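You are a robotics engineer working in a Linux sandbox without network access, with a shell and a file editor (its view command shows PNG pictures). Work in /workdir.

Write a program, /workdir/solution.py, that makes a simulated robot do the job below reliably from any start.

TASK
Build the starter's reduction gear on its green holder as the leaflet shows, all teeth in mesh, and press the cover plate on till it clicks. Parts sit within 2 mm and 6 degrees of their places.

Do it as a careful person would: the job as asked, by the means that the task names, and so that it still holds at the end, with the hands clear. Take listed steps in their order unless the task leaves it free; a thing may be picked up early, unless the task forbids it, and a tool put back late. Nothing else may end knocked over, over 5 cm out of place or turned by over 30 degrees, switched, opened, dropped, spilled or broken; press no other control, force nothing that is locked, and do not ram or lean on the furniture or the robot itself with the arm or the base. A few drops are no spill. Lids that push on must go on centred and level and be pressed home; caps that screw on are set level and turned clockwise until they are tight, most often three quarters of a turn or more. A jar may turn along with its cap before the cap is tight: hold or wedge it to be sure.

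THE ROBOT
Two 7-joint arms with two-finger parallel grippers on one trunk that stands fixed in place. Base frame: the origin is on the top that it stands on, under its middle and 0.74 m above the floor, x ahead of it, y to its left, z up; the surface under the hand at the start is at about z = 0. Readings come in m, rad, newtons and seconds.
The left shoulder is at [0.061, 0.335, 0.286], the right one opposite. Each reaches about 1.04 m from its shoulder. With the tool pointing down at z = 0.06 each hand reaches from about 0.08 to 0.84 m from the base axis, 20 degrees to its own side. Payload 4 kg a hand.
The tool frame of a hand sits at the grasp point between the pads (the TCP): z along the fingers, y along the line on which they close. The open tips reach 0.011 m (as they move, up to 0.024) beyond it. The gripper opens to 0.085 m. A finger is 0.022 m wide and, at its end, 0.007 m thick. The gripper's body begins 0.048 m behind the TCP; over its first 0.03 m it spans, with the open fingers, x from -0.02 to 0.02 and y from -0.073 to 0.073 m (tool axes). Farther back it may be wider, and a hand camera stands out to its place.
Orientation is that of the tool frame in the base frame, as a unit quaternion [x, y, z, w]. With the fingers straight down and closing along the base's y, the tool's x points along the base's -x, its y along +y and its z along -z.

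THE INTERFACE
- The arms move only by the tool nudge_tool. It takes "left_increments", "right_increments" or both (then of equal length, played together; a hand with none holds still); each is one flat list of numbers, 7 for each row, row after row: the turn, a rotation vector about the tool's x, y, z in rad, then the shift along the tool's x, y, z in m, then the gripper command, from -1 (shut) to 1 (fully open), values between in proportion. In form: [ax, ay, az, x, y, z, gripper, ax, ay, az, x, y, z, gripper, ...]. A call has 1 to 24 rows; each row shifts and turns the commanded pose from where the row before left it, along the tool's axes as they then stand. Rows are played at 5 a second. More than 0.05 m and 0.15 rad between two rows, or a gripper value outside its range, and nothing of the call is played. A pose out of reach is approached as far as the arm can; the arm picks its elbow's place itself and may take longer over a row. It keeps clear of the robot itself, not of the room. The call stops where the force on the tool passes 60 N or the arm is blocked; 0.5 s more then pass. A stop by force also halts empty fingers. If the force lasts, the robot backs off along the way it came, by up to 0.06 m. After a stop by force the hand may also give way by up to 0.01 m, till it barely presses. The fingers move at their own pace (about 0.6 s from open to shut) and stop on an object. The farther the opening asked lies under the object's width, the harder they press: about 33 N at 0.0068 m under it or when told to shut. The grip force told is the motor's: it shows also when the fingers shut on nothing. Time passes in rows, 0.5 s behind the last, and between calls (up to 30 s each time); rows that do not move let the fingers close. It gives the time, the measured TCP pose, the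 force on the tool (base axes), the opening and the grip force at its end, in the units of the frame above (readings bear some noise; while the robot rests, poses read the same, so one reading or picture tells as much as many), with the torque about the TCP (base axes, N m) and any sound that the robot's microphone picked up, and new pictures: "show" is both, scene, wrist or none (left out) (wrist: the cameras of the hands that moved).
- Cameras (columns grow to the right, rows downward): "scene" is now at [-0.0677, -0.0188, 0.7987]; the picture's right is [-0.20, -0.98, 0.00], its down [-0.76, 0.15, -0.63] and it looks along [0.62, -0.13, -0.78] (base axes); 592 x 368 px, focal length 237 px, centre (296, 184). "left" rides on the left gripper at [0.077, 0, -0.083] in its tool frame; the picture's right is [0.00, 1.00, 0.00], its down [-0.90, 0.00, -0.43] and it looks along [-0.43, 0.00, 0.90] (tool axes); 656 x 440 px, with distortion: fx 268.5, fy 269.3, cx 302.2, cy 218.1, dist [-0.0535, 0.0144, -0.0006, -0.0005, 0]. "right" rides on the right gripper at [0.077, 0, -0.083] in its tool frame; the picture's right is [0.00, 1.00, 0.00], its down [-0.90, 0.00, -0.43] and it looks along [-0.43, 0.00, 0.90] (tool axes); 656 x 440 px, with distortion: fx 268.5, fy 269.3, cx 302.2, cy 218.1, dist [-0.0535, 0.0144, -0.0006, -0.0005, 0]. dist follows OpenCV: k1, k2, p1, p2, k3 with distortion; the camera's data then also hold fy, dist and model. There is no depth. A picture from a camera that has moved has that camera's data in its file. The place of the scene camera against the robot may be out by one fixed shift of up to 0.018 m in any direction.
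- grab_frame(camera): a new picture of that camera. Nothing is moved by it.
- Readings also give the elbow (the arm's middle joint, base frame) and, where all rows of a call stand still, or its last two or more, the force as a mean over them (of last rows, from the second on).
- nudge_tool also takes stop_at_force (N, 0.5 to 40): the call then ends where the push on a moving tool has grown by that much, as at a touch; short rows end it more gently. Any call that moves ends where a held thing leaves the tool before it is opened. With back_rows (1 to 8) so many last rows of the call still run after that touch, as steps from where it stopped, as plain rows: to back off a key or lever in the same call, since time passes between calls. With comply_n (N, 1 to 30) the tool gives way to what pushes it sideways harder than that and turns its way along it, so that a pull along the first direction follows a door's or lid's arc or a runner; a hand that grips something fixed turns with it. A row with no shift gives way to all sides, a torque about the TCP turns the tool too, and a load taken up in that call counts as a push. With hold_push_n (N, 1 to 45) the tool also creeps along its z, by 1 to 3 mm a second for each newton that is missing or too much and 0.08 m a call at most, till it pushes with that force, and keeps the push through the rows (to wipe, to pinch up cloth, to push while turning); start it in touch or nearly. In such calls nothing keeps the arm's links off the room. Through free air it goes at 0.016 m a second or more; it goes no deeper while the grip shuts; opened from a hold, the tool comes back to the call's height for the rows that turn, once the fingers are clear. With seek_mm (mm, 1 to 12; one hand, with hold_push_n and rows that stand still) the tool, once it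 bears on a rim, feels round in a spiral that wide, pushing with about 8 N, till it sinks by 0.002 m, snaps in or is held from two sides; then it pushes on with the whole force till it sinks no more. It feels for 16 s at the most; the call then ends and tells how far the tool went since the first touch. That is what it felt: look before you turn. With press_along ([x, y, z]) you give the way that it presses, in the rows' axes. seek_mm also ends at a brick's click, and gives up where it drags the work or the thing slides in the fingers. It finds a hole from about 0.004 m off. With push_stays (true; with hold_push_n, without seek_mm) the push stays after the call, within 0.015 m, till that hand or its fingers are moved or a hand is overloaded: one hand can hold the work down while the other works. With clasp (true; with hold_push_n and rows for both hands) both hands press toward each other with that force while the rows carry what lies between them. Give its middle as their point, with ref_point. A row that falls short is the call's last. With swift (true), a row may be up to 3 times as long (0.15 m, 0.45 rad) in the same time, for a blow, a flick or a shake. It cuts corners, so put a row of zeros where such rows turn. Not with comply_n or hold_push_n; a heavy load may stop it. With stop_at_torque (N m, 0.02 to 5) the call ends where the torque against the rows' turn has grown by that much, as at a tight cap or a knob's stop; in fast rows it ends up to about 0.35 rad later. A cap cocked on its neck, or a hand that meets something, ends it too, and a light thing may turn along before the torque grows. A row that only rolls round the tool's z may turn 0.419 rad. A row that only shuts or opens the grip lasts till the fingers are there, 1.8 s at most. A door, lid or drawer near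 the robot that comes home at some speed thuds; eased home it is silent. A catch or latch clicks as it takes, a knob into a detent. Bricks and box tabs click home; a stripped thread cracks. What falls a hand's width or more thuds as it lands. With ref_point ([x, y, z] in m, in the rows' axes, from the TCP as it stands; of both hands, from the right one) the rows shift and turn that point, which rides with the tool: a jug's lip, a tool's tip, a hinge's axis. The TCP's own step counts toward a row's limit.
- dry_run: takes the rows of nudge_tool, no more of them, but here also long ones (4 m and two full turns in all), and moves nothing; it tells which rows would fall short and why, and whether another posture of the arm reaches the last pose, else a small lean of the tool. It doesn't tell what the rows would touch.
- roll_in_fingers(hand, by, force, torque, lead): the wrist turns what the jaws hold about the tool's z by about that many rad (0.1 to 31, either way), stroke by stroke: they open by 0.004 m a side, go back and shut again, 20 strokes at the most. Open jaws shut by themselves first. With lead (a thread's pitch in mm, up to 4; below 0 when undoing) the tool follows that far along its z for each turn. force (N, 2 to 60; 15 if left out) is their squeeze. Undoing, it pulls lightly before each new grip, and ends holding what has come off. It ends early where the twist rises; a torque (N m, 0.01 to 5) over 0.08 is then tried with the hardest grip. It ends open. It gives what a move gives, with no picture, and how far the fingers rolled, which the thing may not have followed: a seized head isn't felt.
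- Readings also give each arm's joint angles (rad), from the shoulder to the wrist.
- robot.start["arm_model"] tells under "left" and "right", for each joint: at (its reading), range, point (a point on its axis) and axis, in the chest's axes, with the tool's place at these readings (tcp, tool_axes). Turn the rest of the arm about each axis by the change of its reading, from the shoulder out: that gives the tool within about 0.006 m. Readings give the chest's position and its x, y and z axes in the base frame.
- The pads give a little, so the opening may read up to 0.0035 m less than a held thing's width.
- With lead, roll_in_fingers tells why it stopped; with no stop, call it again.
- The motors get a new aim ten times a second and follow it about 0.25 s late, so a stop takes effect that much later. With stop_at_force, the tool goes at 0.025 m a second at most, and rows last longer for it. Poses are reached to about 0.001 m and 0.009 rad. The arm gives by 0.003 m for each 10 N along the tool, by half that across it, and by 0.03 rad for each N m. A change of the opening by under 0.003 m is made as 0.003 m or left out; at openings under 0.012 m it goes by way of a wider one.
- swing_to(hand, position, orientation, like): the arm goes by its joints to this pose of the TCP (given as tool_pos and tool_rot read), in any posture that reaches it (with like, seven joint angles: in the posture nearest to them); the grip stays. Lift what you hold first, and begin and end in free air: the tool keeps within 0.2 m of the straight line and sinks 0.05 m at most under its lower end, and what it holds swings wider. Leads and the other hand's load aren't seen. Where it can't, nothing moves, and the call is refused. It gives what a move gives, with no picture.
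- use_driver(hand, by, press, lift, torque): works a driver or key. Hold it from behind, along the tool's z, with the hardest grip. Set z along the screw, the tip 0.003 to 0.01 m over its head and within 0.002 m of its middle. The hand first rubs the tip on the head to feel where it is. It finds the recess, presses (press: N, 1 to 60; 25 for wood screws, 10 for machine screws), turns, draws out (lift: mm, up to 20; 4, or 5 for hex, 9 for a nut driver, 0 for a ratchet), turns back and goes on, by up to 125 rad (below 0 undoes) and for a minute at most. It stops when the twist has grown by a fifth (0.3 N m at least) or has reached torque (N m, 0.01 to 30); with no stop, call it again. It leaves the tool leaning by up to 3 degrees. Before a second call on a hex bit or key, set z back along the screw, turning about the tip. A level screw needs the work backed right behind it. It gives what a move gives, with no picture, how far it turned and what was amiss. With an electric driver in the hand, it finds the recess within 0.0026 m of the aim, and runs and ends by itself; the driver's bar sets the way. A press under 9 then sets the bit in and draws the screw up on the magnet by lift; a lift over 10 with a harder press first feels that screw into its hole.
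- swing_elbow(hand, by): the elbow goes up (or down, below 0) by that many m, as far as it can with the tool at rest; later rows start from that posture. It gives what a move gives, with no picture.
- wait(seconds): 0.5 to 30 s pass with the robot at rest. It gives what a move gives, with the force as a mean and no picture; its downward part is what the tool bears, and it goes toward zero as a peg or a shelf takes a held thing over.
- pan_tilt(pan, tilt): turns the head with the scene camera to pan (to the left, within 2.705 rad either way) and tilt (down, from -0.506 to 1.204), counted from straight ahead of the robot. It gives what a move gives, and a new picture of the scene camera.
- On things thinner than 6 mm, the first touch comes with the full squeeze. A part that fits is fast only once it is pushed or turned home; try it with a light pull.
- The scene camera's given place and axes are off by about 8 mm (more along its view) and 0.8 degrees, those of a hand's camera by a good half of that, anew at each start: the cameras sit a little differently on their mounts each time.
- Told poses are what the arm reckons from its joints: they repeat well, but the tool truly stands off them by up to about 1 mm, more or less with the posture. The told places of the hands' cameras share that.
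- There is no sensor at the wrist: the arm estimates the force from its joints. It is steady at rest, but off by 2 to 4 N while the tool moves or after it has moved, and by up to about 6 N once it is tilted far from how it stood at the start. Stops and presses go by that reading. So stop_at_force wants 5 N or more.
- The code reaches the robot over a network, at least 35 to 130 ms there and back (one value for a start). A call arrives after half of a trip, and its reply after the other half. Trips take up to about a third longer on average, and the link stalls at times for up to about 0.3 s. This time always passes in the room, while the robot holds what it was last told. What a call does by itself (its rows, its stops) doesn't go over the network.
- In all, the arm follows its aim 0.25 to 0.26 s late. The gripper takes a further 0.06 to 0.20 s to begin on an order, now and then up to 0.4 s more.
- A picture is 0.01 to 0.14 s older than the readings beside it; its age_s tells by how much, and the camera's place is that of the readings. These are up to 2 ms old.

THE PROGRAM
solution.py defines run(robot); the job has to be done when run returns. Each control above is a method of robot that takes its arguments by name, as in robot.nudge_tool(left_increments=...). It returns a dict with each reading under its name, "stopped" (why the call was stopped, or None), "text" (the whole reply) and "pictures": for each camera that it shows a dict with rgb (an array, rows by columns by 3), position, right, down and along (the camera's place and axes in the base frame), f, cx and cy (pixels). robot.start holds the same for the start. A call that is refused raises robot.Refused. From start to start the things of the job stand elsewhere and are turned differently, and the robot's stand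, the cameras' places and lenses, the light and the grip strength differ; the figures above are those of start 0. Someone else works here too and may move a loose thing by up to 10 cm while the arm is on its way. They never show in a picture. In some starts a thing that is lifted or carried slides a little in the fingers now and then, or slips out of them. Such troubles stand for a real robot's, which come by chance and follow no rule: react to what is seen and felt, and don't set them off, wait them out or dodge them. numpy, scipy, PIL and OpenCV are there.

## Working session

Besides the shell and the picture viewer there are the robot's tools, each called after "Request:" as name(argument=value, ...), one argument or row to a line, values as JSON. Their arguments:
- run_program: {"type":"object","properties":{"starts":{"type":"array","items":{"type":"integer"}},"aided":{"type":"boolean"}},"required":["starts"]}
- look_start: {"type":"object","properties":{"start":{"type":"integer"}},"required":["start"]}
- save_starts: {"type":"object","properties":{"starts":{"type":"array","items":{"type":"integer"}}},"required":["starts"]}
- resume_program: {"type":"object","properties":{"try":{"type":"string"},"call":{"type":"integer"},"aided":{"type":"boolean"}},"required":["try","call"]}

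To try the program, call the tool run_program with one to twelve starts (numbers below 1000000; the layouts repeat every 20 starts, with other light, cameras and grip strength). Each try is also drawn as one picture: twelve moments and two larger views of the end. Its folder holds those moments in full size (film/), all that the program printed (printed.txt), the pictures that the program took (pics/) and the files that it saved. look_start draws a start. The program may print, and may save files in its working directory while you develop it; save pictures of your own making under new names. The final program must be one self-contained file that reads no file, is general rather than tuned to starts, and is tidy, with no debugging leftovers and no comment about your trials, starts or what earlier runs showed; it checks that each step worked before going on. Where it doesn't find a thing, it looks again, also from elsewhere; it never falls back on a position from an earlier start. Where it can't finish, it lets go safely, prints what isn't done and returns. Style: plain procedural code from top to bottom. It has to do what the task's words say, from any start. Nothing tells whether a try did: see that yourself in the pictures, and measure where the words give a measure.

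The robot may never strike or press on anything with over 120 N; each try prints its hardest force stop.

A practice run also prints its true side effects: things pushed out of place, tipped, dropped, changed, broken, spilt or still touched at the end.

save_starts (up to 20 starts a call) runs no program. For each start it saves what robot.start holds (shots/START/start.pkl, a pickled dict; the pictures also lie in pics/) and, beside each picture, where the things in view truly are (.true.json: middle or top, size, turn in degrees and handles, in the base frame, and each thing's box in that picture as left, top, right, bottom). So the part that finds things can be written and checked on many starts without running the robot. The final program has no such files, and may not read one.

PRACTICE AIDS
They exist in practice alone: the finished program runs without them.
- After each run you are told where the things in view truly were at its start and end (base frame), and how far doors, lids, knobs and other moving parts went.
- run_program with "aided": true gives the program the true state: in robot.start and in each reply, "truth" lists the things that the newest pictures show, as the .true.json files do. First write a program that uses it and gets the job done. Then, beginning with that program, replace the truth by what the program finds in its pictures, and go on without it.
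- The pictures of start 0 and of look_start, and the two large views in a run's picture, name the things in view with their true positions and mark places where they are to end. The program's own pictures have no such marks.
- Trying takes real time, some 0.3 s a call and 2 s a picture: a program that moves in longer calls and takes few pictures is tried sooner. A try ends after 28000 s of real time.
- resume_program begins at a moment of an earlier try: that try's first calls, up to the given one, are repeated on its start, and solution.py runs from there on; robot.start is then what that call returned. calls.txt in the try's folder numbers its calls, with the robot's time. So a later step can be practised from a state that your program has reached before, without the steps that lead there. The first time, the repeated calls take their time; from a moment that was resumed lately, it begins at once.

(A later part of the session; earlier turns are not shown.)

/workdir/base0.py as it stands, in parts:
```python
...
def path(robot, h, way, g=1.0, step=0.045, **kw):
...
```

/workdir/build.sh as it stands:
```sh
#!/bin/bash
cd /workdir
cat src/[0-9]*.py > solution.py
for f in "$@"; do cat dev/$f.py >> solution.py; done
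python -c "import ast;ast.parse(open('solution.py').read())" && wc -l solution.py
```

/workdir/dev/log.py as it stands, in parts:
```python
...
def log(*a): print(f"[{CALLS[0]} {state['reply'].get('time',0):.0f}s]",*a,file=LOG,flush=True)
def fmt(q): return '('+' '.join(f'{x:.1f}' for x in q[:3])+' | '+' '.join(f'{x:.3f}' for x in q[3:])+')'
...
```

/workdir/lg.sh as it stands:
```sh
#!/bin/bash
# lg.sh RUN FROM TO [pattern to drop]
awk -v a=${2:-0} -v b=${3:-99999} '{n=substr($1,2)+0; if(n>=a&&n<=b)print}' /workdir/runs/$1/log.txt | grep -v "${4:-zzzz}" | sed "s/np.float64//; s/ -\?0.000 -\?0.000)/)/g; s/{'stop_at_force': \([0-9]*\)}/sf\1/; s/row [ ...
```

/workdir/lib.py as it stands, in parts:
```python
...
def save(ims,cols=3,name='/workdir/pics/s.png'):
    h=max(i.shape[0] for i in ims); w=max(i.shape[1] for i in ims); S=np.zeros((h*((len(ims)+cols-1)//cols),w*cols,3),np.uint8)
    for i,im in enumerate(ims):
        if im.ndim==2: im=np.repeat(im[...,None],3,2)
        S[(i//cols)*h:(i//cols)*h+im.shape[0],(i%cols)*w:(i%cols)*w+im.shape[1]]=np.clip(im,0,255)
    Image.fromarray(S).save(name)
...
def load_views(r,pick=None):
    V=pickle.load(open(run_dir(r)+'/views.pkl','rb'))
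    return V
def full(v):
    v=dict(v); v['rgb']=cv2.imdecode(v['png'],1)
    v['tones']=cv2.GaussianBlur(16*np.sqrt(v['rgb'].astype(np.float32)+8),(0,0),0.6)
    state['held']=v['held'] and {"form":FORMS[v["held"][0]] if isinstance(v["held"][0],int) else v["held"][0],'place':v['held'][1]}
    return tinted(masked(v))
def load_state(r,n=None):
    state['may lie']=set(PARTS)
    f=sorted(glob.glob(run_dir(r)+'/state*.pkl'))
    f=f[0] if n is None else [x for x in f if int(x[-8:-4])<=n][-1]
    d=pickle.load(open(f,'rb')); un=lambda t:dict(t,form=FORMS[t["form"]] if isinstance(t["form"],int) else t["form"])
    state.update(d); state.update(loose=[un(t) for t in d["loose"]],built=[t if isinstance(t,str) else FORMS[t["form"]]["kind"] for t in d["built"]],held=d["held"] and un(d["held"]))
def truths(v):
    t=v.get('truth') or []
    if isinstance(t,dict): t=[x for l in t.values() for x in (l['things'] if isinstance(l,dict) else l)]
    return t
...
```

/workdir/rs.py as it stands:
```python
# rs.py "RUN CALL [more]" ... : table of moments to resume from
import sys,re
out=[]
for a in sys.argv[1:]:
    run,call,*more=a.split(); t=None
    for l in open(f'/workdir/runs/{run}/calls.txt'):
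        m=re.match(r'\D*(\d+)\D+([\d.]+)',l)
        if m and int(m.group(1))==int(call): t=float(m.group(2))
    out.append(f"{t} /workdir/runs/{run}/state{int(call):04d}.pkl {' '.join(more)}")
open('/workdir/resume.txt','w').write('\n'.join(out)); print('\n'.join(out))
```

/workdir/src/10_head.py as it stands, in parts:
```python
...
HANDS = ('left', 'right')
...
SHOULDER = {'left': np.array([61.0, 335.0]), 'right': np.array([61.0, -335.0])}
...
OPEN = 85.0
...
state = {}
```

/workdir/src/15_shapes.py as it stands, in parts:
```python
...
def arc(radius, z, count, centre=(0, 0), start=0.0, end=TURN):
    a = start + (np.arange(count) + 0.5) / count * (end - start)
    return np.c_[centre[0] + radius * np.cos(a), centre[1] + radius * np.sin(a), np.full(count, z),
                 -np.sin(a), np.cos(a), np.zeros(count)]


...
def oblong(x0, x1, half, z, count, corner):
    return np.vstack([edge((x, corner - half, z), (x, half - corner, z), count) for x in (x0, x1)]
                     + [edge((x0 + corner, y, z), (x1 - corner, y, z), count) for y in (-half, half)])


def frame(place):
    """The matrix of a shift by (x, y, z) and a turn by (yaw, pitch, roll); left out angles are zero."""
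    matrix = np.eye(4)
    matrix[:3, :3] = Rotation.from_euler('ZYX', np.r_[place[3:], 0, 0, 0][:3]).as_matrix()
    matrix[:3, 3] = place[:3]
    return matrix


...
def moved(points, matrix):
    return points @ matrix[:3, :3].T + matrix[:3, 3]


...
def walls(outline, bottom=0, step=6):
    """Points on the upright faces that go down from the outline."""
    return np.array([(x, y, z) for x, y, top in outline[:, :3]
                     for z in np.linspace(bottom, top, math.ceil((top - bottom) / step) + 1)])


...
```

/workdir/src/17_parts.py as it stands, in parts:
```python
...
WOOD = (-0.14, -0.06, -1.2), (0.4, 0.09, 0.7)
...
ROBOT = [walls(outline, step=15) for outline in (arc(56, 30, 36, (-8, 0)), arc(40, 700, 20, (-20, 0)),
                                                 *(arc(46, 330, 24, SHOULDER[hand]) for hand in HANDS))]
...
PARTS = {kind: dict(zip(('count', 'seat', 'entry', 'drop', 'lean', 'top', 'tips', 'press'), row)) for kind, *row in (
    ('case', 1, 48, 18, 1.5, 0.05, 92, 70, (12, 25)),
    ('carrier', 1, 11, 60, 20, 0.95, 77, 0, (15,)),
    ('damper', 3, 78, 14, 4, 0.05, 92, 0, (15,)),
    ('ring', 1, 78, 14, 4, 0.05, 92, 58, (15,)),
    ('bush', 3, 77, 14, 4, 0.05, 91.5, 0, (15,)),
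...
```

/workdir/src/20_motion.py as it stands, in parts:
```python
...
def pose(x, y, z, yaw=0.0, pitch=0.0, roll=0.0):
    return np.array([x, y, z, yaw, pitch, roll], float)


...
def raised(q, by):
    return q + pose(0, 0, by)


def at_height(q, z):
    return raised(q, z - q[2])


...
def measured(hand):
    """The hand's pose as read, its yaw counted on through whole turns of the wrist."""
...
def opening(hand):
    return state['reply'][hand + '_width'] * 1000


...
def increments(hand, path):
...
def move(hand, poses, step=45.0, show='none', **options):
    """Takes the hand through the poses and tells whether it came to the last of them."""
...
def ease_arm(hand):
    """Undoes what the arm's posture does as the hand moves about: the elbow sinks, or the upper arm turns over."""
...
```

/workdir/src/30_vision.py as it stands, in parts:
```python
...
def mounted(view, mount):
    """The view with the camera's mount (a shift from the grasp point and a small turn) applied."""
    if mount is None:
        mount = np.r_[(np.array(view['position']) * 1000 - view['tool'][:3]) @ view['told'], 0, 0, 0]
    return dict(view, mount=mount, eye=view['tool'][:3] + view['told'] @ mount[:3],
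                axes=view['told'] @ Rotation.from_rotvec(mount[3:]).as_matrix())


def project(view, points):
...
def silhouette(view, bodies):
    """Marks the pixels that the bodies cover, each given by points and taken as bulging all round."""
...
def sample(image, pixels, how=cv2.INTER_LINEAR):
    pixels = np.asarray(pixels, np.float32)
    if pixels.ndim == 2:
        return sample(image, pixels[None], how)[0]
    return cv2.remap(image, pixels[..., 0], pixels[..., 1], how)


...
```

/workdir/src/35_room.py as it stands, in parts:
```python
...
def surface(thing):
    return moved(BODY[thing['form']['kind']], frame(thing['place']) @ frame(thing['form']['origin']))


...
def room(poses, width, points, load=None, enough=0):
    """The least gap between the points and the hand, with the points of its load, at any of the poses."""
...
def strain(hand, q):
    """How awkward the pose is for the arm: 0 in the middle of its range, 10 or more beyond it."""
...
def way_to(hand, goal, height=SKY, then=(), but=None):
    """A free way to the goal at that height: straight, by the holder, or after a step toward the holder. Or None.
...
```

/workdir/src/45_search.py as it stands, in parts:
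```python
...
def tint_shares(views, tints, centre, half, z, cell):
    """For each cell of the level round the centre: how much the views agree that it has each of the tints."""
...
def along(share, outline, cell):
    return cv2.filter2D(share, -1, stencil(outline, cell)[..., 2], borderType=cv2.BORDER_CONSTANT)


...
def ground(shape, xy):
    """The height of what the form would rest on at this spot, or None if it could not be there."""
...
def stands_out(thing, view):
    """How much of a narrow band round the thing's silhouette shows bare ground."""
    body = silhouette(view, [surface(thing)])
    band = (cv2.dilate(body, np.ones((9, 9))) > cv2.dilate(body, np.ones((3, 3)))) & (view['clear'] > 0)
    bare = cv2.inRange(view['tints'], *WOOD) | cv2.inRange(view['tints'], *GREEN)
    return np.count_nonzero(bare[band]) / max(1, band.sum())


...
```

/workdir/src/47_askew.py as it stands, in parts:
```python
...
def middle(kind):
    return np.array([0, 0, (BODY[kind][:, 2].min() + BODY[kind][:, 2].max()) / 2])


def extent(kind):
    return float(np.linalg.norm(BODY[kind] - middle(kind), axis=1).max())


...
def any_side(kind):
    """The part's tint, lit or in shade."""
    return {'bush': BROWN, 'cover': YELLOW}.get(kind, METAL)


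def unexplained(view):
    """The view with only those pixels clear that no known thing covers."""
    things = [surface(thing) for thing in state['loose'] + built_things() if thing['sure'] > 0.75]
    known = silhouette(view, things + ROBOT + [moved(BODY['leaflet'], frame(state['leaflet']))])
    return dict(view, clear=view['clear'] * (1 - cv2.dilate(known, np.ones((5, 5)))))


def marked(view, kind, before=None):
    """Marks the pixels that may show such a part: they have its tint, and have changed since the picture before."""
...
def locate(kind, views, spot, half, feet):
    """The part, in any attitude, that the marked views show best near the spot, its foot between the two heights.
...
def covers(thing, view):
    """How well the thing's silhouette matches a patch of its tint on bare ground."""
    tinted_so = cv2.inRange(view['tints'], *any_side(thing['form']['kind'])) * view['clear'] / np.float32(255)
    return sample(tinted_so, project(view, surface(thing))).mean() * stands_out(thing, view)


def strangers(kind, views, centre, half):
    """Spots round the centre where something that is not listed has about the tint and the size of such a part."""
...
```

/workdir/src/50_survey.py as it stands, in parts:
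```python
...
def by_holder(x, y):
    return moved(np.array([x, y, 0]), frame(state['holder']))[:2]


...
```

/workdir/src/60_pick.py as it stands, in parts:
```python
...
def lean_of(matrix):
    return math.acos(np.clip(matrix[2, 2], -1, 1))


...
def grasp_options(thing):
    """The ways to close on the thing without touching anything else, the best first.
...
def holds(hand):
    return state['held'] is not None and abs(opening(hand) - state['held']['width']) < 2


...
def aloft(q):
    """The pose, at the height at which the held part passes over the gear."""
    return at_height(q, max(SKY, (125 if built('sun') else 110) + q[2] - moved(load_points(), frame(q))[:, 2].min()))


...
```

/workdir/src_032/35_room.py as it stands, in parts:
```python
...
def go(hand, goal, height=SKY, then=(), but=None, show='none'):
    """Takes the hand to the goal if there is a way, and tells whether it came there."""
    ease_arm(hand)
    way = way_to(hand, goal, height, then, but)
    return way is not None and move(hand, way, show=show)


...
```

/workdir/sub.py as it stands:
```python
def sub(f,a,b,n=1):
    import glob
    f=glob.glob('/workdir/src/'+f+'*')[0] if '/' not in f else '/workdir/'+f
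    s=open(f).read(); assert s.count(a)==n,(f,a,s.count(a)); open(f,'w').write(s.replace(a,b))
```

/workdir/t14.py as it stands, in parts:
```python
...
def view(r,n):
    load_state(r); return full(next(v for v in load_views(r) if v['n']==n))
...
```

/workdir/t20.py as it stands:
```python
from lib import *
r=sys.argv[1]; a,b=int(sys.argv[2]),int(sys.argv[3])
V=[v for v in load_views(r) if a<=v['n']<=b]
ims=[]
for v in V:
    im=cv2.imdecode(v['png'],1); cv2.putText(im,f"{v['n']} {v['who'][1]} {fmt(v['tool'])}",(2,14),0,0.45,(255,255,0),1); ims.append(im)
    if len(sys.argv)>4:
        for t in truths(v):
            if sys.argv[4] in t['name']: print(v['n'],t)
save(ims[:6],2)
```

```bash
cd /workdir; rm dev/drops.py dev/ongear.py; cat > dev/drop.py <<'EOF'

# practice only: lets parts fall on purpose, to try the recovery
_rng=np.random.default_rng(int(abs(hash(open('/workdir/seed.txt').read()))%1000)+int(time.time()*1e3)%100000); _plan={'at':None}
_bi_drop=build_in
def build_in(kind):
    big=PARTS[kind]['count']==1
    _plan['at']=None
    if _rng.random()<(0.42 if big else 0.22): _plan['at']=_rng.choice(['grasp','seat'],p=[0.4,0.6]); _plan['share']=_rng.uniform(0.15,1.0)
    return _bi_drop(kind)
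_play_drop=play
def play(hand,path,**o):
    names=[sys._getframe(i).f_code.co_name for i in range(1,6)]
    here='grasp' if names[1]=='grasp' else 'seat' if names[1]=='go' and 'seat' in names else None
    if state['held'] and _plan['at'] and here==_plan['at'] and len(path)>4 and not o.get('stop_at_force'):
        _plan['at']=None; k=max(1,int(_plan['share']*(len(path)-1))-3); path=path[:k+3]
        rows=increments(hand,path)[hand+'_increments']; w=state['width'][hand]
        for i in range(k-1,len(path)-1): rows[7*i+6]=float(min(1,2*(state['held']['width']+9)/OPEN-1))
        state['reply']=state['robot'].nudge_tool(**{hand+'_increments':rows},show='none')
        state['aim'][hand]=measured(hand)
        _play_drop(hand,[state['aim'][hand]]*4,show='none')
        log('DROPPED',state['held']['form']['kind'],here,fmt(measured(hand)),'w %.1f'%opening(hand))
        return 'dropped'
    return _play_drop(hand,path,**o)
EOF
echo 1 > seed.txt; python rs.py "035_start1 122 about 206 191" "031_start18 120 about 166 -11" "032_start27 73"; ls runs/032_start27/state*; ./build.sh log resume stop
```

```text
290.2 /workdir/runs/035_start1/state0122.pkl about 206 191
247.7 /workdir/runs/031_start18/state0120.pkl about 166 -11
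176.1 /workdir/runs/032_start27/state0073.pkl 
runs/032_start27/state0047.pkl
runs/032_start27/state0073.pkl
runs/032_start27/state0144.pkl
runs/032_start27/state0190.pkl
runs/032_start27/state0237.pkl
runs/032_start27/state0285.pkl
runs/032_start27/state0330.pkl
runs/032_start27/state0376.pkl
runs/032_start27/state0430.pkl
runs/032_start27/state0477.pkl
1804 solution.py
```

```bash
cd /workdir; python rs.py "035_start1 122 about 206 191" "031_start18 120 about 166 -11" "032_start27 144 about 120 -60"; grep -n "^ *12[0-3]\b" runs/035_start1/calls.txt; head -3 runs/035_start1/calls.txt; wc -l runs/035_start1/calls.txt
```

```text
290.2 /workdir/runs/035_start1/state0122.pkl about 206 191
247.7 /workdir/runs/031_start18/state0120.pkl about 166 -11
314.1 /workdir/runs/032_start27/state0144.pkl about 120 -60
120:120 283.6 s dry_run
121:121 289.0 s nudge_tool
122:122 290.2 s nudge_tool
123:123 298.0 s dry_run
1 6.5 s swing_elbow
2 6.5 s dry_run
3 11.9 s nudge_tool
383 runs/035_start1/calls.txt
```

Request:
resume_program(
  try="035_start1",
  call=122,
  aided=true,
)

```text
start 1: the program ran to its end; ended at 350 s after 37 calls; force stops 0; side effects: none; picture: runs/037_start1/film.png
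truly, at the start (base frame, m): gear case middle [0.18, 0.183, 0.022], turned 150.0 degrees; planet carrier middle [0.212, -0.004, 0.04], turned 59.0 degrees; ring gear middle [0.321, 0.269, 0.007], turned -98.0 degrees; sun gear middle [0.462, 0.161, 0.08], turned -91.0 degrees; gear damper middle [0.339, 0.166, 0.007], turned 83.0 degrees; planet bush middle [0.309, 0.092, 0.006], turned 163.0 degrees; planet gear middle [0.227, -0.251, 0.006], turned 38.0 degrees; gear damper middle [0.477, -0.059, 0.007], turned -94.0 degrees; planet bush middle [0.289, -0.289, 0.006], turned 58.0 degrees; planet gear middle [0.356, -0.137, 0.006], turned 19.0 degrees; planet bush middle [0.455, -0.231, 0.006], turned 30.0 degrees; planet gear middle [0.311, -0.202, 0.006], turned -24.0 degrees; cover plate middle [0.409, -0.369, 0.007], turned 88.0 degrees; wooden shaft block middle [0.462, 0.2, 0.032], turned -91.0 degrees; gear leaflet middle [0.619, -0.023, 0.133], turned -94.0 degrees; end cover middle [0.462, 0.435, 0.024], turned -100.0 degrees
truly, at the end (base frame, m): gear case middle [0.364, -0.04, 0.07], turned -90.0 degrees; planet carrier middle [0.212, -0.004, 0.04], turned 59.0 degrees; ring gear middle [0.321, 0.269, 0.007], turned -98.0 degrees; planet gear middle [0.227, -0.251, 0.006], turned 38.0 degrees; planet gear middle [0.366, -0.131, 0.006], turned 45.0 degrees; planet gear middle [0.316, -0.229, 0.006], turned 6.0 degrees; cover plate middle [0.409, -0.369, 0.007], turned 88.0 degrees; bearing sleeve middle [0.277, 0.625, 0.005], turned -90.0 degrees; housing nut middle [0.245, 0.565, 0.006], turned -90.0 degrees; housing nut middle [0.292, 0.57, 0.006], turned -90.0 degrees; large bearing middle [0.347, 0.625, 0.006], turned -90.0 degrees; housing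 nut middle [0.249, 0.52, 0.006], turned -90.0 degrees; housing nut middle [0.297, 0.525, 0.006], turned -90.0 degrees; small bearing middle [0.352, 0.56, 0.004], turned -90.0 degrees; terminal nut middle [0.247, 0.455, 0.005], turned -90.0 degrees; brush box middle [0.35, 0.488, 0.01], turned -75.0 degrees
Not done, still to be built in: carrier, damper, damper, damper, ring, bush, bush, bush, planet, planet, planet, sun, cover
```

Request:
resume_program(
  try="031_start18",
  call=120,
  aided=true,
)

```text
start 18: the program ran to its end; ended at 960 s after 298 calls; force stops 0; side effects: none; picture: runs/038_start18/film.png
truly, at the start (base frame, m): gear case middle [0.404, 0.206, 0.022], turned 167.0 degrees; planet carrier middle [0.339, 0.434, 0.04], turned 177.0 degrees; ring gear middle [0.613, 0.242, 0.007], turned 40.0 degrees; sun gear middle [0.498, 0.1, 0.08], turned -127.0 degrees; gear damper middle [0.248, 0.208, 0.007], turned -83.0 degrees; planet gear middle [0.292, -0.078, 0.006], turned -142.0 degrees; gear damper middle [0.215, 0.151, 0.007], turned -74.0 degrees; planet gear middle [0.227, -0.104, 0.006], turned 180.0 degrees; planet gear middle [0.406, -0.003, 0.006], turned -55.0 degrees; cover plate middle [-0.025, 0.182, 0.007], turned -122.0 degrees; gear leaflet middle [0.487, -0.119, 0.133], turned -134.0 degrees; wooden shaft block middle [0.522, 0.132, 0.032], turned -127.0 degrees; blue regulator middle [0.617, 0.402, 0.01], turned -147.0 degrees; terminal cap middle [0.535, 0.455, 0.008], turned -135.0 degrees; end cover middle [0.705, 0.334, 0.024], turned -145.0 degrees; terminal bush middle [0.592, 0.455, 0.012], turned -135.0 degrees
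truly, at the end (base frame, m): gear case middle [0.3, 0.068, 0.07], turned -135.0 degrees; planet carrier middle [0.13, -0.02, 0.018], turned 112.0 degrees; ring gear middle [0.613, 0.242, 0.007], turned 40.0 degrees; sun gear middle [0.498, 0.1, 0.08], turned -127.0 degrees; gear damper middle [0.248, 0.208, 0.007], turned -83.0 degrees; planet gear middle [0.293, -0.079, 0.006], turned -141.0 degrees; planet bush middle [0.197, -0.171, 0.006], turned 9.0 degrees; planet gear middle [0.227, -0.104, 0.006], turned 180.0 degrees; gear damper middle [0.122, -0.181, 0.007], turned 14.0 degrees; planet gear middle [0.406, -0.003, 0.006], turned -55.0 degrees; cover plate middle [-0.025, 0.182, 0.007], turned -122.0 degrees; terminal cap middle [0.535, 0.455, 0.008], turned -135.0 degrees; terminal nut middle [0.567, 0.501, 0.005], turned -135.0 degrees; terminal bush middle [0.592, 0.455, 0.012], turned -135.0 degrees; housing nut middle [0.614, 0.545, 0.006], turned -135.0 degrees; housing nut middle [0.643, 0.58, 0.006], turned -135.0 degrees
Not done, still to be built in: carrier, damper, damper, damper, ring, bush, bush, bush, planet, planet, planet, sun, cover
```

Request:
resume_program(
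  try="032_start27",
  call=144,
  aided=true,
)

```text
start 27: the program ran to its end; ended at 797 s after 175 calls; force stops 0; side effects: none; picture: runs/039_start27/film.png
truly, at the start (base frame, m): gear case middle [0.302, 0.065, 0.022], turned 95.0 degrees; planet carrier middle [0.176, 0.064, 0.04], turned -45.0 degrees; ring gear middle [0.201, 0.184, 0.007], turned 171.0 degrees; sun gear middle [0.417, 0.105, 0.08], turned -90.0 degrees; gear damper middle [0.438, -0.195, 0.007], turned 33.0 degrees; planet bush middle [0.399, 0.039, 0.006], turned 158.0 degrees; planet gear middle [0.107, -0.114, 0.006], turned 57.0 degrees; planet gear middle [0.502, -0.34, 0.006], turned 43.0 degrees; gear damper middle [0.311, -0.203, 0.007], turned 110.0 degrees; planet gear middle [0.193, -0.127, 0.006], turned -177.0 degrees; cover plate middle [0.372, -0.279, 0.007], turned -97.0 degrees; gear leaflet middle [0.577, -0.055, 0.133], turned -90.0 degrees; wooden shaft block middle [0.417, 0.145, 0.032], turned -90.0 degrees; end cover middle [0.412, 0.385, 0.024], turned -100.0 degrees
truly, at the end (base frame, m): gear case middle [0.314, -0.09, 0.07], turned -90.0 degrees; planet carrier middle [0.11, 0.173, 0.018], turned -120.0 degrees; ring gear middle [0.201, 0.184, 0.007], turned 171.0 degrees; sun gear middle [0.417, 0.105, 0.08], turned -90.0 degrees; planet gear middle [0.107, -0.114, 0.006], turned 57.0 degrees; gear damper middle [0.205, -0.255, 0.007], turned -163.0 degrees; planet bush middle [0.179, -0.021, 0.006], turned 74.0 degrees; planet gear middle [0.502, -0.34, 0.006], turned 43.0 degrees; gear damper middle [0.311, -0.203, 0.007], turned 110.0 degrees; planet gear middle [0.193, -0.127, 0.006], turned -177.0 degrees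; cover plate middle [0.372, -0.279, 0.007], turned -97.0 degrees; bearing sleeve middle [0.227, 0.575, 0.005], turned -90.0 degrees; large bearing middle [0.297, 0.575, 0.006], turned -90.0 degrees; drive end housing middle [0.247, 0.927, 0.05], turned -82.0 degrees; housing nut middle [0.199, 0.47, 0.006], turned -90.0 degrees; small bearing middle [0.302, 0.51, 0.004], turned -90.0 degrees
Not done, still to be built in: carrier, damper, damper, damper, ring, bush, bush, bush, planet, planet, planet, sun, cover
```

```bash
cd /workdir; for r in $(ls runs | tail -3); do echo == $r; W=150 ./lg.sh $r 0 9999 "move \|DRY\|refine" | head -50; done
```

```text
== 037_start1
[127] ABOUT (206.0 191.0 | ) case(223,163)0.95  suspects (446,418) (-46,241)
[134] choose case (right, (260.7 156.0 57.1 | -1.744), 0, 8.0, 20.0, deep 11.0)
[136] revisit case (223.4 162.5 -0.4 | 0.127) -> (case, (223.7 162.2 -0.4 | 0.126), (0.96))
[137] choose case (right, (260.9 155.7 57.1 | -1.744), 0, 8.0, 20.0, deep 11.0)
[144] grasp True w 8.2 (0.1 -37.8 -57.2 | 1.871 -0.000 0.001)
[148] insert True (-0.3 0.1 0.9 | 0.003 0.002 -0.002)
[155] press True   
[157] gear [ 0.05 -0.08 -0.   -0.  ] pin 0.000
[157] seen case 1.00
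[157] BUILT case True real 150
== 038_start18
[126] ABOUT (166.0 -11.0 | ) carrier-lying(325,-165)0.45  suspects (174,2)
[132] choose carrier-lying None
[135] revisit carrier-lying (324.7 -164.9 -0.8 | 3.855) -> None
[140] ABOUT (324.7 -164.9 -0.8 | 3.855) carrier-lying(165,-1)0.52  suspects 
[141] choose carrier-lying (right, (175.3 -1.9 38.1 | -0.038 0.300 -0.000), 2, 51.6, 63.6, deep 8.0)
[143] revisit carrier-lying (164.6 -1.4 -0.9 | 6.245) -> None
[149] ABOUT (164.6 -1.4 -0.9 | 6.245)   suspects (175,1)
[155] LOCATE carrier 0.53 [167.08 -10.54  32.53] tilt 138 TRUE [([0.166, -0.011, 0.037], 137)]
[156] choose carrier-askew (right, (156.3 -11.4 55.3 | -1.887 -0.626 0.556), 1, (11.7), np.float64(25.6), deep 10.5)
[163] grasp True w 12.0 (-36.4 -14.3 -42.0 | 1.843 0.354 0.747)
[170] PUT DOWN [295.89  74.46 133.84]
[176] ABOUT (295.9 74.5 133.8 | ) carrier-lying(298,-41)0.48  suspects 
[176] choose carrier-lying None
[178] revisit carrier-lying (297.7 -41.5 -0.8 | 3.140) -> (carrier-lying, (297.3 -41.0 -0.8 | 3.135), (0.6))
[178] choose carrier-lying None
[180] revisit carrier-lying (297.3 -41.0 -0.8 | 3.135) -> None
[186] ABOUT (297.3 -41.0 -0.8 | 3.135) carrier-lying(298,-41)0.54  suspects 
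[186] choose carrier-lying None
[188] revisit carrier-lying (297.5 -41.0 -0.8 | 3.140) -> None
[194] ABOUT (297.5 -41.0 -0.8 | 3.140)   suspects (298,-39)
[200] LOCATE carrier 0.48 [308.6  -41.55  16.98] tilt 72 TRUE [([0.308, -0.041, 0.018], 71)]
[201] choose carrier-askew (right, (311.0 -44.2 33.1 | -0.024 0.176 0.158), 1, (11.7), np.float64(22.8), deep 10.0)
[208] grasp True w 11.5 (4.0 -2.8 -33.8 | 0.052 -0.171 -0.165)
[223] PUT DOWN [128.38 -65.07  56.61]
[228] ABOUT (128.4 -65.1 56.6 | ) carrier-lying(125,-59)0.54  suspects (53,35)
[229] choose carrier-lying (right, (113.7 -58.3 37.4 | -3.168), 2, 51.6, 63.6, deep 8.0)
[232] revisit carrier-lying (124.5 -58.6 -1.0 | 3.115) -> (carrier-lying, (124.3 -58.9 -1.4 | 3.115), (0.68))
[233] choose carrier-lying (right, (113.5 -58.6 37.0 | -3.168), 2, 51.6, 63.6, deep 8.0)
[240] grasp True w 51.6 (-11.2 0.0 -38.6 | -0.000)
[250] PUT DOWN None
[251] choose carrier-lying (right, (125.1 -15.7 37.6 | -3.142), 2, 51.6, 63.6, deep 8.0)
[254] revisit carrier-lying (135.9 -15.7 -0.8 | 3.142) -> (carrier-lying, (135.5 -15.8 -1.4 | 3.145), (0.65))
[255] choose carrier-lying (right, (124.7 -15.9 37.0 | -3.138), 2, 51.6, 63.6, deep 8.0)
[262] grasp True w 51.6 (-11.3 0.0 -38.4 | -0.000)
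[272] PUT DOWN None
[273] choose carrier-lying (right, (125.1 -15.7 37.6 | -3.142), 2, 51.6, 63.6, deep 8.0)
[275] revisit carrier-lying (135.9 -15.7 -0.8 | 3.142) -> (carrier-lying, (136.0 -14.9 -1.4 | 3.148), (0.62))
[276] choose carrier-lying (right, (125.2 -15.0 37.0 | -3.135), 2, 51.6, 63.6, deep 8.0)
[283] grasp True w 51.6 (-10.9 0.0 -38.3 | -0.000 0.002 -0.000)
[292] PUT DOWN None
[293] choose carrier-lying (right, (125.1 -15.7 37.6 | -3.142), 2, 51.6, 63.6, deep 8.0)
[295] revisit carrier-lying (135.9 -15.7 -0.8 | 3.142) -> (carrier-lying, (135.6 -15.5 -1.4 | 3.146), (0.69))
[296] choose carrier-lying (right, (124.8 -15.5 37.0 | -3.137), 2, 51.6, 63.6, deep 8.0)
[303] grasp True w 51.6 (-11.3 0.0 -38.9 | -0.000 0.002 -0.000)
[312] PUT DOWN None
[313] choose carrier-lying (right, (125.1 -15.7 37.6 | -3.142), 2, 51.6, 63.6, deep 8.0)
[315] revisit carrier-lying (135.9 -15.7 -0.8 | 3.142) -> (carrier-lying, (136.4 -14.1 -1.2 | 3.129), (0.65))
[316] choose carrier-lying (right, (125.6 -13.9 37.2 | -3.155), 2, 51.6, 63.6, deep 8.0)
[323] grasp True w 51.6 (-10.8 0.0 -39.3 | -0.000 -0.006 0.000)
[332] PUT DOWN None
== 039_start27
[149] ABOUT (120.0 -60.0 | )   suspects (-110,-125) (50,48) (95,-78)
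[164] LOCATE carrier 0.08 [-126.56 -130.37   24.8 ] tilt 177 TRUE []
[175] LOCATE carrier 0.20 [112.12 -53.79  31.76] tilt 105 TRUE []
[179] choose carrier-askew (left, (114.0 -51.3 47.5 | 0.932 -0.649 0.006), 1, (11.7), np.float64(23.5), deep 10.7)
[187] grasp False w 24.0 None
[196] LOCATE carrier 0.45 [ 89.07 -91.18  16.94] tilt 71 TRUE [([0.089, -0.091, 0.018], 71)]
[197] choose carrier-askew (left, (109.9 -70.5 36.4 | 0.711 0.819 -0.060), 1, (51.6), np.float64(65.1), deep 9.7)
[206] grasp True w 51.6 (6.4 0.7 -46.3 | -0.922 -0.537 0.650)
[216] PUT DOWN [115.86  49.87  60.4 ]
[221] ABOUT (115.9 49.9 60.4 | ) carrier(116,50)0.78  suspects (51,-48) (-112,177)
[222] choose carrier (left, (115.6 49.7 79.9 | 1.598), 0, 51.6, 63.6, deep 4.5)
[224] revisit carrier (115.6 49.7 0.6 | 0.551) -> (carrier, (116.4 49.1 -0.3 | 0.544), (0.7))
[225] choose carrier (left, (116.4 49.1 79.0 | 1.591), 0, 51.6, 63.6, deep 4.5)
[230] grasp False w 64.0 None
[232] revisit carrier (116.4 49.1 -0.3 | 0.544) -> None
[236] ABOUT (116.4 49.1 -0.3 | 0.544)   suspects (116,172) (59,-26) (-111,172)
[246] LOCATE carrier 0.51 [108.98 172.78  17.19] tilt 71 TRUE [([0.11, 0.173, 0.018], 71)]
[252] LOCATE carrier 0.10 [-13.82 -78.53  63.59] tilt 26 TRUE []
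[261] LOCATE carrier 0.09 [-132.1   235.49    9.41] tilt 160 TRUE []
[301] STOCK False {left: array([306.99, -90.02,  -1.01,   0.  ]), right: array([306.1 , -89.45,  -0.68,   0.  ])} [416.1  144.41   0.     1.56] [481.1
[301] ring(200,179)0.79 sun(417,105)0.64 cover(372,-279)0.80 bush(177,-21)0.93 bush(398,39)0.93 bush(184,-360)0.76 planet(105,-114)0.95 planet(501,-33
[307] LOCATE carrier 0.18 [418.4  389.6   24.41] tilt 161 TRUE []
[318] LOCATE carrier 0.14 [-128.69  -56.87    1.08] tilt 135 TRUE []
[319] STOCK True {left: array([306.99, -90.02,  -1.01,   0.  ]), right: array([306.1 , -89.45,  -0.68,   0.  ])} [416.1  144.41   0.     1.56] [481.1 
[319] ring(200,179)0.79 sun(417,105)0.64 cover(372,-279)0.80 bush(177,-21)0.93 bush(398,39)0.93 bush(184,-360)0.76 planet(105,-114)0.95 planet(501,-33
[319] STOCK True {left: array([306.99, -90.02,  -1.01,   0.  ]), right: array([306.1 , -89.45,  -0.68,   0.  ])} [416.1  144.41   0.     1.56] [481.1 
[319] ring(200,179)0.79 sun(417,105)0.64 cover(372,-279)0.80 bush(177,-21)0.93 bush(398,39)0.93 bush(184,-360)0.76 planet(105,-114)0.95 planet(501,-33
[319] BUILT carrier False real 802
```

```bash
cd /workdir; W=200 ./lg.sh 039_start27 206 236; W=200 ./lg.sh 039_start27 302 330 | cut -c1-200 | head -20; grep "^3[01][0-9] " runs/039_start27/joints.txt | cut -c1-150; python t20.py 039_start27 224 246
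```

```text
[206] grasp True w 51.6 (6.4 0.7 -46.3 | -0.922 -0.537 0.650)
[211] move put_down l (115.6 41.6 78.8 | 1.570 -0.428 0.003) e (-0.2 -0.2 -0.1 | -0.001 0.002 0.003) F [0.0, -1.4, -0.8] w 51.6 sf9  
[212] move put_down l (115.9 41.5 73.8 | 1.570 -0.428 0.003) e (0.1 -0.3 1.9 | -0.001 0.002 0.003) F [-0.2, -1.3, 1.9] w 51.6 sf6  TOUCH
[216] PUT DOWN [115.86  49.87  60.4 ]
[221] ABOUT (115.9 49.9 60.4 | ) carrier(116,50)0.78  suspects (51,-48) (-112,177)
[222] choose carrier (left, (115.6 49.7 79.9 | 1.598), 0, 51.6, 63.6, deep 4.5)
[224] revisit carrier (115.6 49.7 0.6 | 0.551) -> (carrier, (116.4 49.1 -0.3 | 0.544), (0.7))
[225] choose carrier (left, (116.4 49.1 79.0 | 1.591), 0, 51.6, 63.6, deep 4.5)
[228] move grasp l (116.1 49.0 97.5 | 1.588) e (-0.3 -0.1 0.0 | -0.004) F [0.8, 0.3, 0.7] w 64.0 sf12  
[228] refine 1 (-0.4 1.2 -0.7 | 0.011) 0.11
[230] grasp False w 64.0 None
[232] revisit carrier (116.4 49.1 -0.3 | 0.544) -> None
[236] ABOUT (116.4 49.1 -0.3 | 0.544)   suspects (116,172) (59,-26) (-111,172)
[307] LOCATE carrier 0.18 [418.4  389.6   24.41] tilt 161 TRUE []
[318] LOCATE carrier 0.14 [-128.69  -56.87    1.08] tilt 135 TRUE []
[319] STOCK True {left: array([306.99, -90.02,  -1.01,   0.  ]), right: array([306.1 , -89.45,  -0.68,   0.  ])} [416.1  144.41   0.     1.56] [481.1  -56.59   0.     0.  ]
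[319] ring(200,179)0.79 sun(417,105)0.64 cover(372,-279)0.80 bush(177,-21)0.93 bush(398,39)0.93 bush(184,-360)0.76 planet(105,-114)0.95 planet(501,-339)0.97 planet(192,-127)0.83 damper(311,-203)0.79 d
[319] STOCK True {left: array([306.99, -90.02,  -1.01,   0.  ]), right: array([306.1 , -89.45,  -0.68,   0.  ])} [416.1  144.41   0.     1.56] [481.1  -56.59   0.     0.  ]
[319] ring(200,179)0.79 sun(417,105)0.64 cover(372,-279)0.80 bush(177,-21)0.93 bush(398,39)0.93 bush(184,-360)0.76 planet(105,-114)0.95 planet(501,-339)0.97 planet(192,-127)0.83 damper(311,-203)0.79 d
[319] BUILT carrier False real 802
301 l go (345.9 266.9 265.0 | 1.574 -0.001 0.001) [ 0.76  0.01  0.55  2.   -0.    1.14  1.36] [0.07 0.33 0.71]
303 l go (413.3 432.2 150.1 | 1.574 -0.001 0.001) [ 0.23  0.4   0.67  2.02 -0.33  0.83  2.2 ] [0.22 0.3  0.67]
305 l go (413.4 385.7 150.0 | 1.574 -0.001 0.001) [ 0.37  0.38  0.68  2.05 -0.32  0.82  2.07] [0.21 0.28 0.68]
307 l go (391.2 382.6 150.3 | 3.176 0.002 0.000) [ 0.69  0.47  1.15  2.13 -0.56  0.89  0.76] [0.22 0.21 0.66]
308 ELBOW swing_elbow left [ 0.69  0.47  1.15  2.13 -0.56  0.89  0.76] [ 0.35  0.32  0.64  2.12 -0.27  0.78  0.43] None
310 l go (164.0 711.0 209.9 | 3.240 0.002 0.002) [-0.65  0.4   0.9   1.84 -0.36  1.07  1.59] [0.19 0.44 0.67]
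311 ELBOW swing_elbow right [-0.54  0.45  1.07  1.85 -0.44  1.1   1.68] [-0.73  0.36  0.76  1.84 -0.29  1.05  1.52] None
312 ELBOW swing_elbow right [-0.73  0.36  0.76  1.84 -0.29  1.05  1.52] [-0.9   0.33  0.53  1.84 -0.19  1.03  1.41] None
314 r go (268.0 -245.7 201.3 | -1.015 -0.003 -0.001) [ 0.12 -0.05 -0.25  2.29 -0.01  0.9   1.77] [ 0.04 -0.34  0.71]
315 r go (-56.2 -179.4 190.4 | 1.825 -0.003 -0.000) [ 1.26 -0.16 -0.82  2.38 -0.15  0.88  2.99] [ 0.05 -0.4   0.7 ]
316 r go (-69.7 -188.8 190.1 | 1.939 -0.002 0.001) [ 1.31 -0.16 -0.85  2.37 -0.15  0.88  3.03] [ 0.05 -0.4   0.7 ]
318 r go (-122.7 -119.9 149.4 | 0.965 0.001 -0.002) [ 1.65  0.27 -0.76  2.24  0.27  0.73  1.52] [ 0.06 -0.22  0.69]
319 ELBOW swing_elbow right [ 1.65  0.27 -0.76  2.24  0.27  0.73  1.52] [ 2.01  0.2  -0.31  2.25  0.09  0.7   1.72] None
```

View /workdir/pics/s.png

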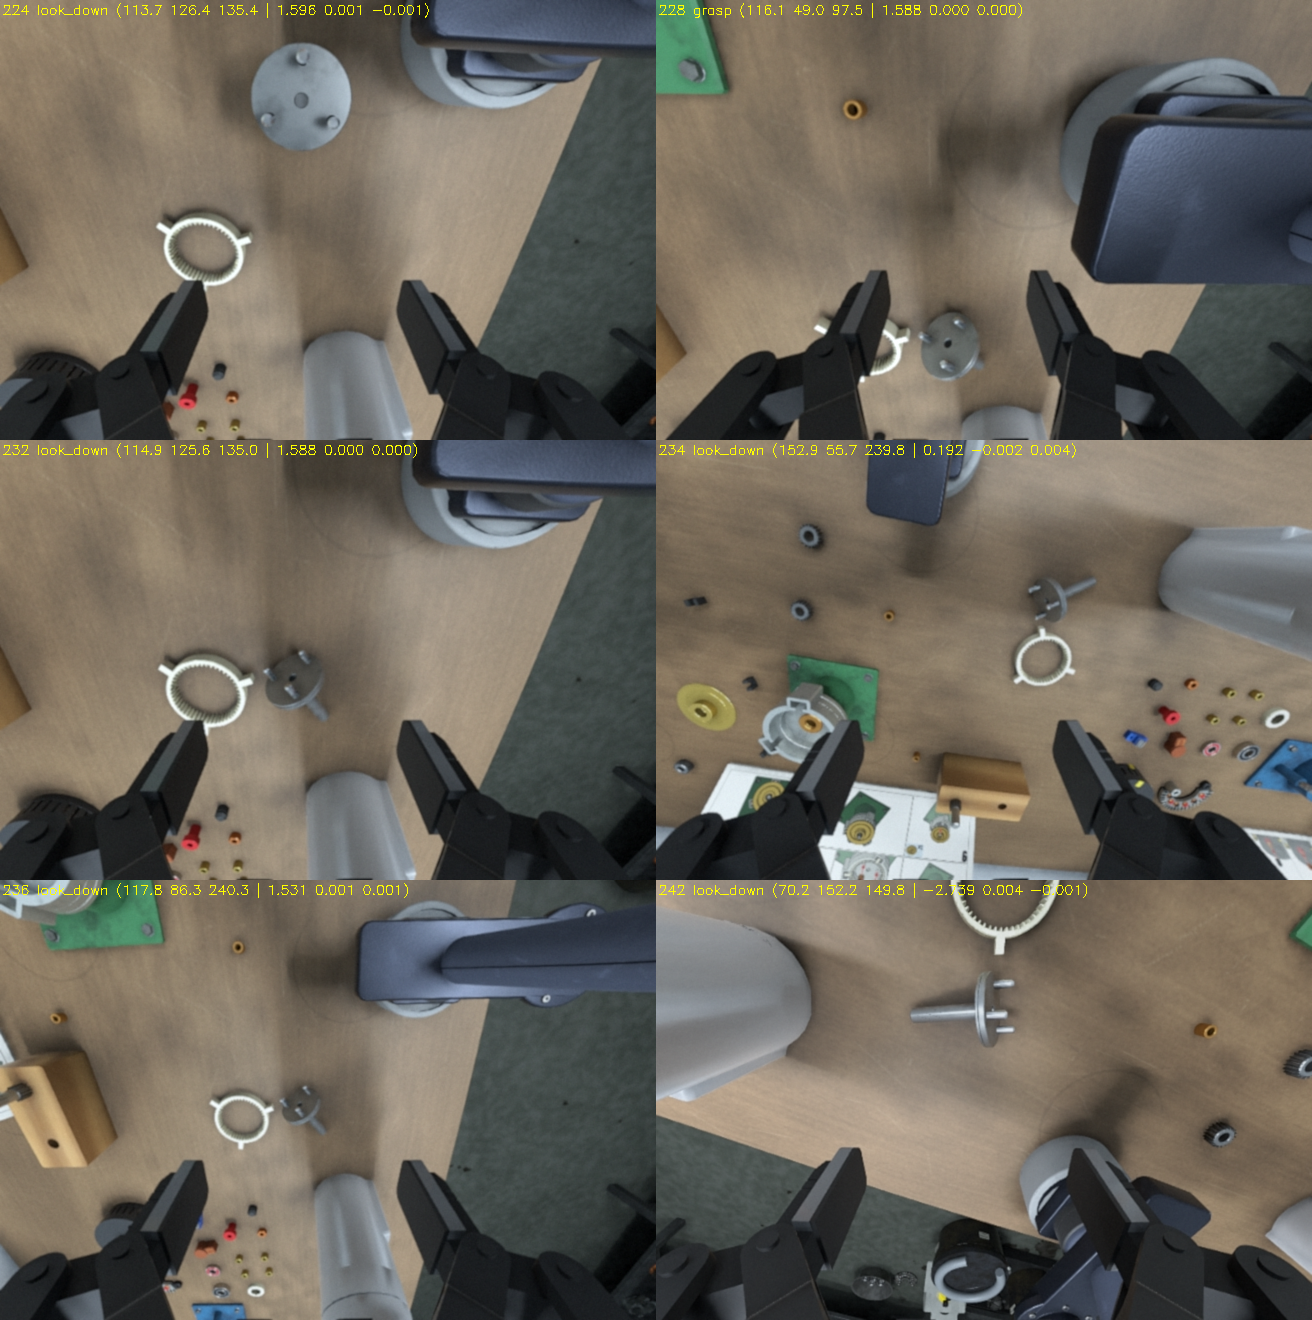

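```bash
cd /workdir; cat > e.py <<'EOF'
from sub import sub
sub('47','''    """How well the thing's silhouette matches a patch of its tint on bare ground."""
    tinted_so = cv2.inRange(view['tints'], *any_side(thing['form']['kind'])) * view['clear'] / np.float32(255)
    return sample(tinted_so, project(view, surface(thing))).mean() * stands_out(thing, view)
''','''    """How well the thing's silhouette matches a patch that stands out from the bare ground."""
    unlike_table = (cv2.inRange(view['tints'], *PLAIN) == 0) * view['clear'].astype(np.float32)
    return sample(unlike_table, project(view, surface(thing))).mean() * stands_out(thing, view)
''')
sub('17',"""GREEN = ""","""PLAIN = (-0.12, -0.04, -0.5), (0.17, 0.04, 0.5)
GREEN = """)
sub('47','''    (share, wood), points = tint_shares(views, [any_side(kind), WOOD], centre, half, size / 3, 2.5)
    score = cv2.GaussianBlur(share, (0, 0), size / 6) * np.minimum(2 * along(wood, arc(size + 10, 0, 90), 2.5), 1)
''','''    (share, wood, green, seen), points = tint_shares(views, [any_side(kind), WOOD, GREEN, ANY], centre, half, size / 3, 2.5)
    bare, seen = (along(part, arc(size + 15, 0, 90), 2.5) for part in (wood + green, seen))
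    score = cv2.GaussianBlur(share, (0, 0), size / 6) * np.clip(5 * bare / (seen + 0.05) - 2.75, 0, 1)
''')
sub('17',"""GREY = (""","""ANY = (-99.0, -99.0, -99.0), (99.0, 99.0, 99.0)
GREY = (""")
EOF
python e.py; cat > t34.py <<'EOF'
from lib import *
r='039_start27'; load_state(r,236); V={v['n']:full(v) for v in load_views(r) if 224<=v['n']<=246}
def tri(obs):
    s=least_squares(lambda p:np.concatenate([project(V[n],p[None])[0]-px for n,px in obs]),[40,0,80.]); return s.x,s.cost**.5
print(tri([(228,(420,265)),(236,(360,115)),(232,(418,38))]),tri([(228,(440,125)),(236,(360,45)),(234,(215,70))]))
ims=[]
for n in (228,234,236,242):
    im=V[n]['rgb'].copy(); im[...,0]=np.maximum(im[...,0],200*silhouette(V[n],ROBOT)); ims.append(cv2.resize(im,None,fx=0.6,fy=0.6,interpolation=cv2.INTER_AREA))
save(ims,2)
EOF
python t34.py
```

```text
(array([72.6 , 24.56, 96.04]), np.float64(3.8907488428218406)) (array([ 72.06, -24.17,  86.95]), np.float64(5.750280125898662))
```

View /workdir/pics/s.png

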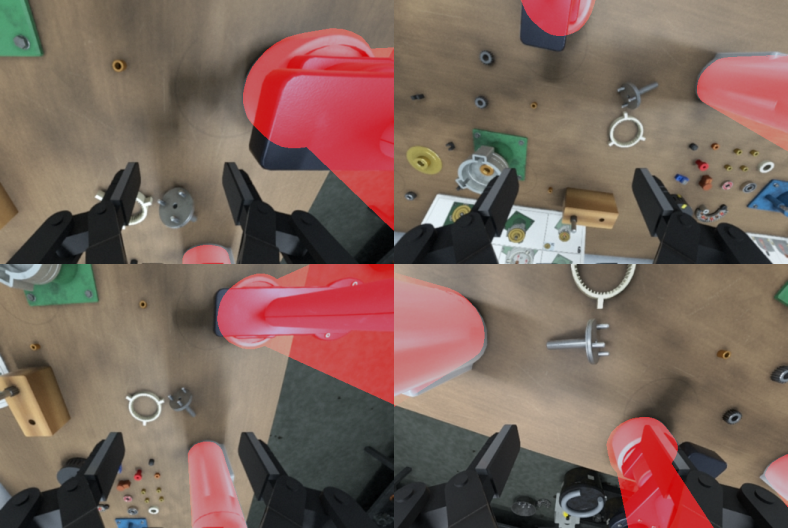

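```bash
cd /workdir; cat > e.py <<'EOF'
from sub import sub
sub('17',"""ROBOT = [walls(outline, step=15) for outline in (arc(56, 30, 36, (-8, 0)), arc(40, 700, 20, (-20, 0)),
                                                 *(arc(46, 330, 24, SHOULDER[hand]) for hand in HANDS))]
""","""ROBOT = [walls(arc(56, 30, 36, (-8, 0))), walls(arc(40, 700, 20, (-20, 0)), step=15), walls(oblong(0, 74, 26, 98, 8, 0), 70),
         *(walls(arc(46, 330, 24, SHOULDER[hand]), step=15) for hand in HANDS)]
""")
sub('35','''    """Takes the hand to the goal if there is a way, and tells whether it came there."""
    ease_arm(hand)
    way = way_to(hand, goal, height, then, but)
    return way is not None and move(hand, way, show=show)
''','''    """Takes the hand to the goal if there is a way, and tells whether it came there.

    A hand that finds no way on from close by the robot first goes back as it came.
    """
    ease_arm(hand)
    way, trail = way_to(hand, goal, height, then, but), state['trail'][hand]
    while way is None and trail and state['aim'][hand][0] < 80:
        move(hand, [at_height(q, max(q[2], state['aim'][hand][2])) for q in trail.pop()[::-1]])
        way = way_to(hand, goal, height, then, but)
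    if way is None:
        return False
    trail.append(way)
    return move(hand, way, show=show)
''')
sub('90',"""    state['width'] =""","""    state['trail'] = {hand: [] for hand in HANDS}
    state['width'] =""")
sub('60',"""    if thing and np.median([covers(thing, view) for view in views]) > 0.55:""","""    if thing and thing['sure'] * np.median([covers(thing, view) for view in views]) > 0.2:""")
sub('60',"""            options += [(cost, goal, shape, pose(*xy, floor, yaw))] if gap > size + 25 else []
    for _, q, shape, place in sorted(options, key=lambda option: option[0])[:60]:
        if holds(hand) and room([q], held['width'] + 12, points) > 3 and go(hand, raised(q, 30), aloft(q)[2], then=[q]):
            break
""","""            options += [(cost, rank, goal, shape, pose(*xy, floor, yaw))] if gap > size + 25 else []
    for _, rank, q, shape, place in sorted(options, key=lambda option: option[0])[:120]:
        fits = holds(hand) and room([q], held['width'] + 12, points) > 3 and (not shape or handy(shape, place, rank))
        if fits and go(hand, raised(q, 30), aloft(q)[2], then=[q]):
            break
""")
sub('60','''def put_down(hand):''','''def handy(shape, place, detour):
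    """Whether a part that rests there could be taken with ease, and with no longer a detour than this."""
    return any(plan['detour'] <= detour and strain(plan['hand'], plan['pose']) < 1.5
               for plan in grasp_options({'form': shape, 'place': place}))


def put_down(hand):''')
EOF
python e.py; cat > t32.py <<'EOF'
from lib import *
S=[('035_start1',95,'case',(314,-172)),('035_start1',142,'case',(173,227)),('035_start1',212,'case',(173,227)),('035_start1',292,'case',(457,415)),
('036_start18',171,'carrier',(174,2)),('038_start18',155,'carrier',(175,1)),('038_start18',200,'carrier',(298,-39)),('039_start27',175,'carrier',(50,48)),
('039_start27',196,'carrier',(95,-78)),('039_start27',246,'carrier',(116,172)),('039_start27',307,'carrier',(418,389))]
for r,n,k,spot in S:
    load_state(r,n); V=[full(v) for v in [v for v in load_views(r) if v['n']<=n and 'investigate' in v['who']+['investigate']*('look_round' in ' '.join(v['who']) or True)][-3:]]
    t0=time.time(); M=[marked(unexplained(v),k) for v in V]
    t=locate(k,M,np.array(spot),extent(k)+10,(-1,3)); own=frame(t['place'])@frame(t['form']['origin']); c=np.array([covers(t,v) for v in M])
    print(r,n,k,'%.2f'%t['sure'],moved(middle(k),own),'tilt %.0f'%math.degrees(lean_of(own)),c,'=> %.2f'%(t['sure']*np.median(c)),[(x['centre'],x['tilt']) for x in truths(V[0]) if k in x['name']])
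for r,ns,k in (('035_start1',(78,81),'case'),('035_start1',(118,122),'case'),('035_start1',(150,190),'case'),('038_start18',(121,126),'carrier'),('038_start18',(171,176),'carrier'),('039_start27',(145,149),'carrier'),('039_start27',(233,236),'carrier'),('039_start27',(262,301),'carrier')):
    load_state(r,ns[1]); state['misses']=[]; V=[full(v) for v in load_views(r) if ns[0]<=v['n']<=ns[-1]]
    V=[mounted(v,state['mount'][v['camera']]) for v in V]; state['loose']=[t for t in state['loose'] if t['form']['kind']!=k]
    print(r,len(V),[p[:2] for p in strangers(k,V,by_holder(-80,0),500)])
EOF
python t32.py
```

```text
035_start1 95 case 0.60 [ 313.48 -168.12   23.74] tilt 179 [0.87 0.84 0.85] => 0.51 [([0.314, -0.175, 0.022], 180)]
035_start1 142 case 0.39 [201.41 187.2   38.55] tilt 88 [0.92 0.72 0.86] => 0.34 [([0.206, 0.191, 0.046], 89)]
035_start1 212 case 0.31 [202.13 187.17  41.13] tilt 88 [0.83 0.86 0.97] => 0.26 [([0.206, 0.191, 0.046], 89)]
035_start1 292 case 0.13 [454.32 420.96  39.21] tilt 151 [0.49 0.54 0.59] => 0.07 [([0.206, 0.191, 0.046], 89)]
036_start18 171 carrier 0.36 [164.15 -11.82  33.  ] tilt 137 [0.85 0.9  0.78] => 0.30 [([0.166, -0.011, 0.037], 137)]
038_start18 155 carrier 0.55 [167.02 -10.4   33.21] tilt 138 [0.92 0.92 0.89] => 0.50 [([0.166, -0.011, 0.037], 137)]
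038_start18 200 carrier 0.48 [308.63 -41.56  17.04] tilt 72 [0.69 0.77 0.77] => 0.37 [([0.308, -0.041, 0.018], 71)]
039_start27 175 carrier 0.14 [110.89 -49.67  38.72] tilt 116 [0.72 0.73 0.58] => 0.10 [([0.086, -0.088, 0.018], 71)]
039_start27 196 carrier 0.44 [ 89.29 -90.93  16.56] tilt 71 [0.82 0.83 0.5 ] => 0.36 [([0.089, -0.091, 0.018], 71)]
039_start27 246 carrier 0.52 [108.98 172.79  17.2 ] tilt 71 [0.63 0.57 0.86] => 0.33 [([0.11, 0.173, 0.018], 71)]
039_start27 307 carrier 0.17 [418.87 389.76  27.15] tilt 162 [0. 0. 0.] => 0.00 [([0.11, 0.173, 0.018], 71)]
035_start1 2 [array([ 312.41, -162.48]), array([ -52.59, -169.98]), array([ -57.59, -217.48])]
035_start1 2 [array([174.91, 227.52]), array([-57.59, 155.02]), array([457.41, 410.02])]
035_start1 19 [array([182.41, 210.02]), array([467.41, 460.02])]
038_start18 2 [array([173.37,   1.83]), array([-124.13,  231.83])]
038_start18 2 [array([295.87, -38.17])]
039_start27 2 [array([ 93.6 , -77.09]), array([-113.9 , -332.09]), array([-111.4 ,  112.91])]
039_start27 2 [array([116.1 , 170.41])]
039_start27 18 [array([416.1 , 390.41]), array([106.1 , 170.41]), array([303.6 , 367.91])]
```

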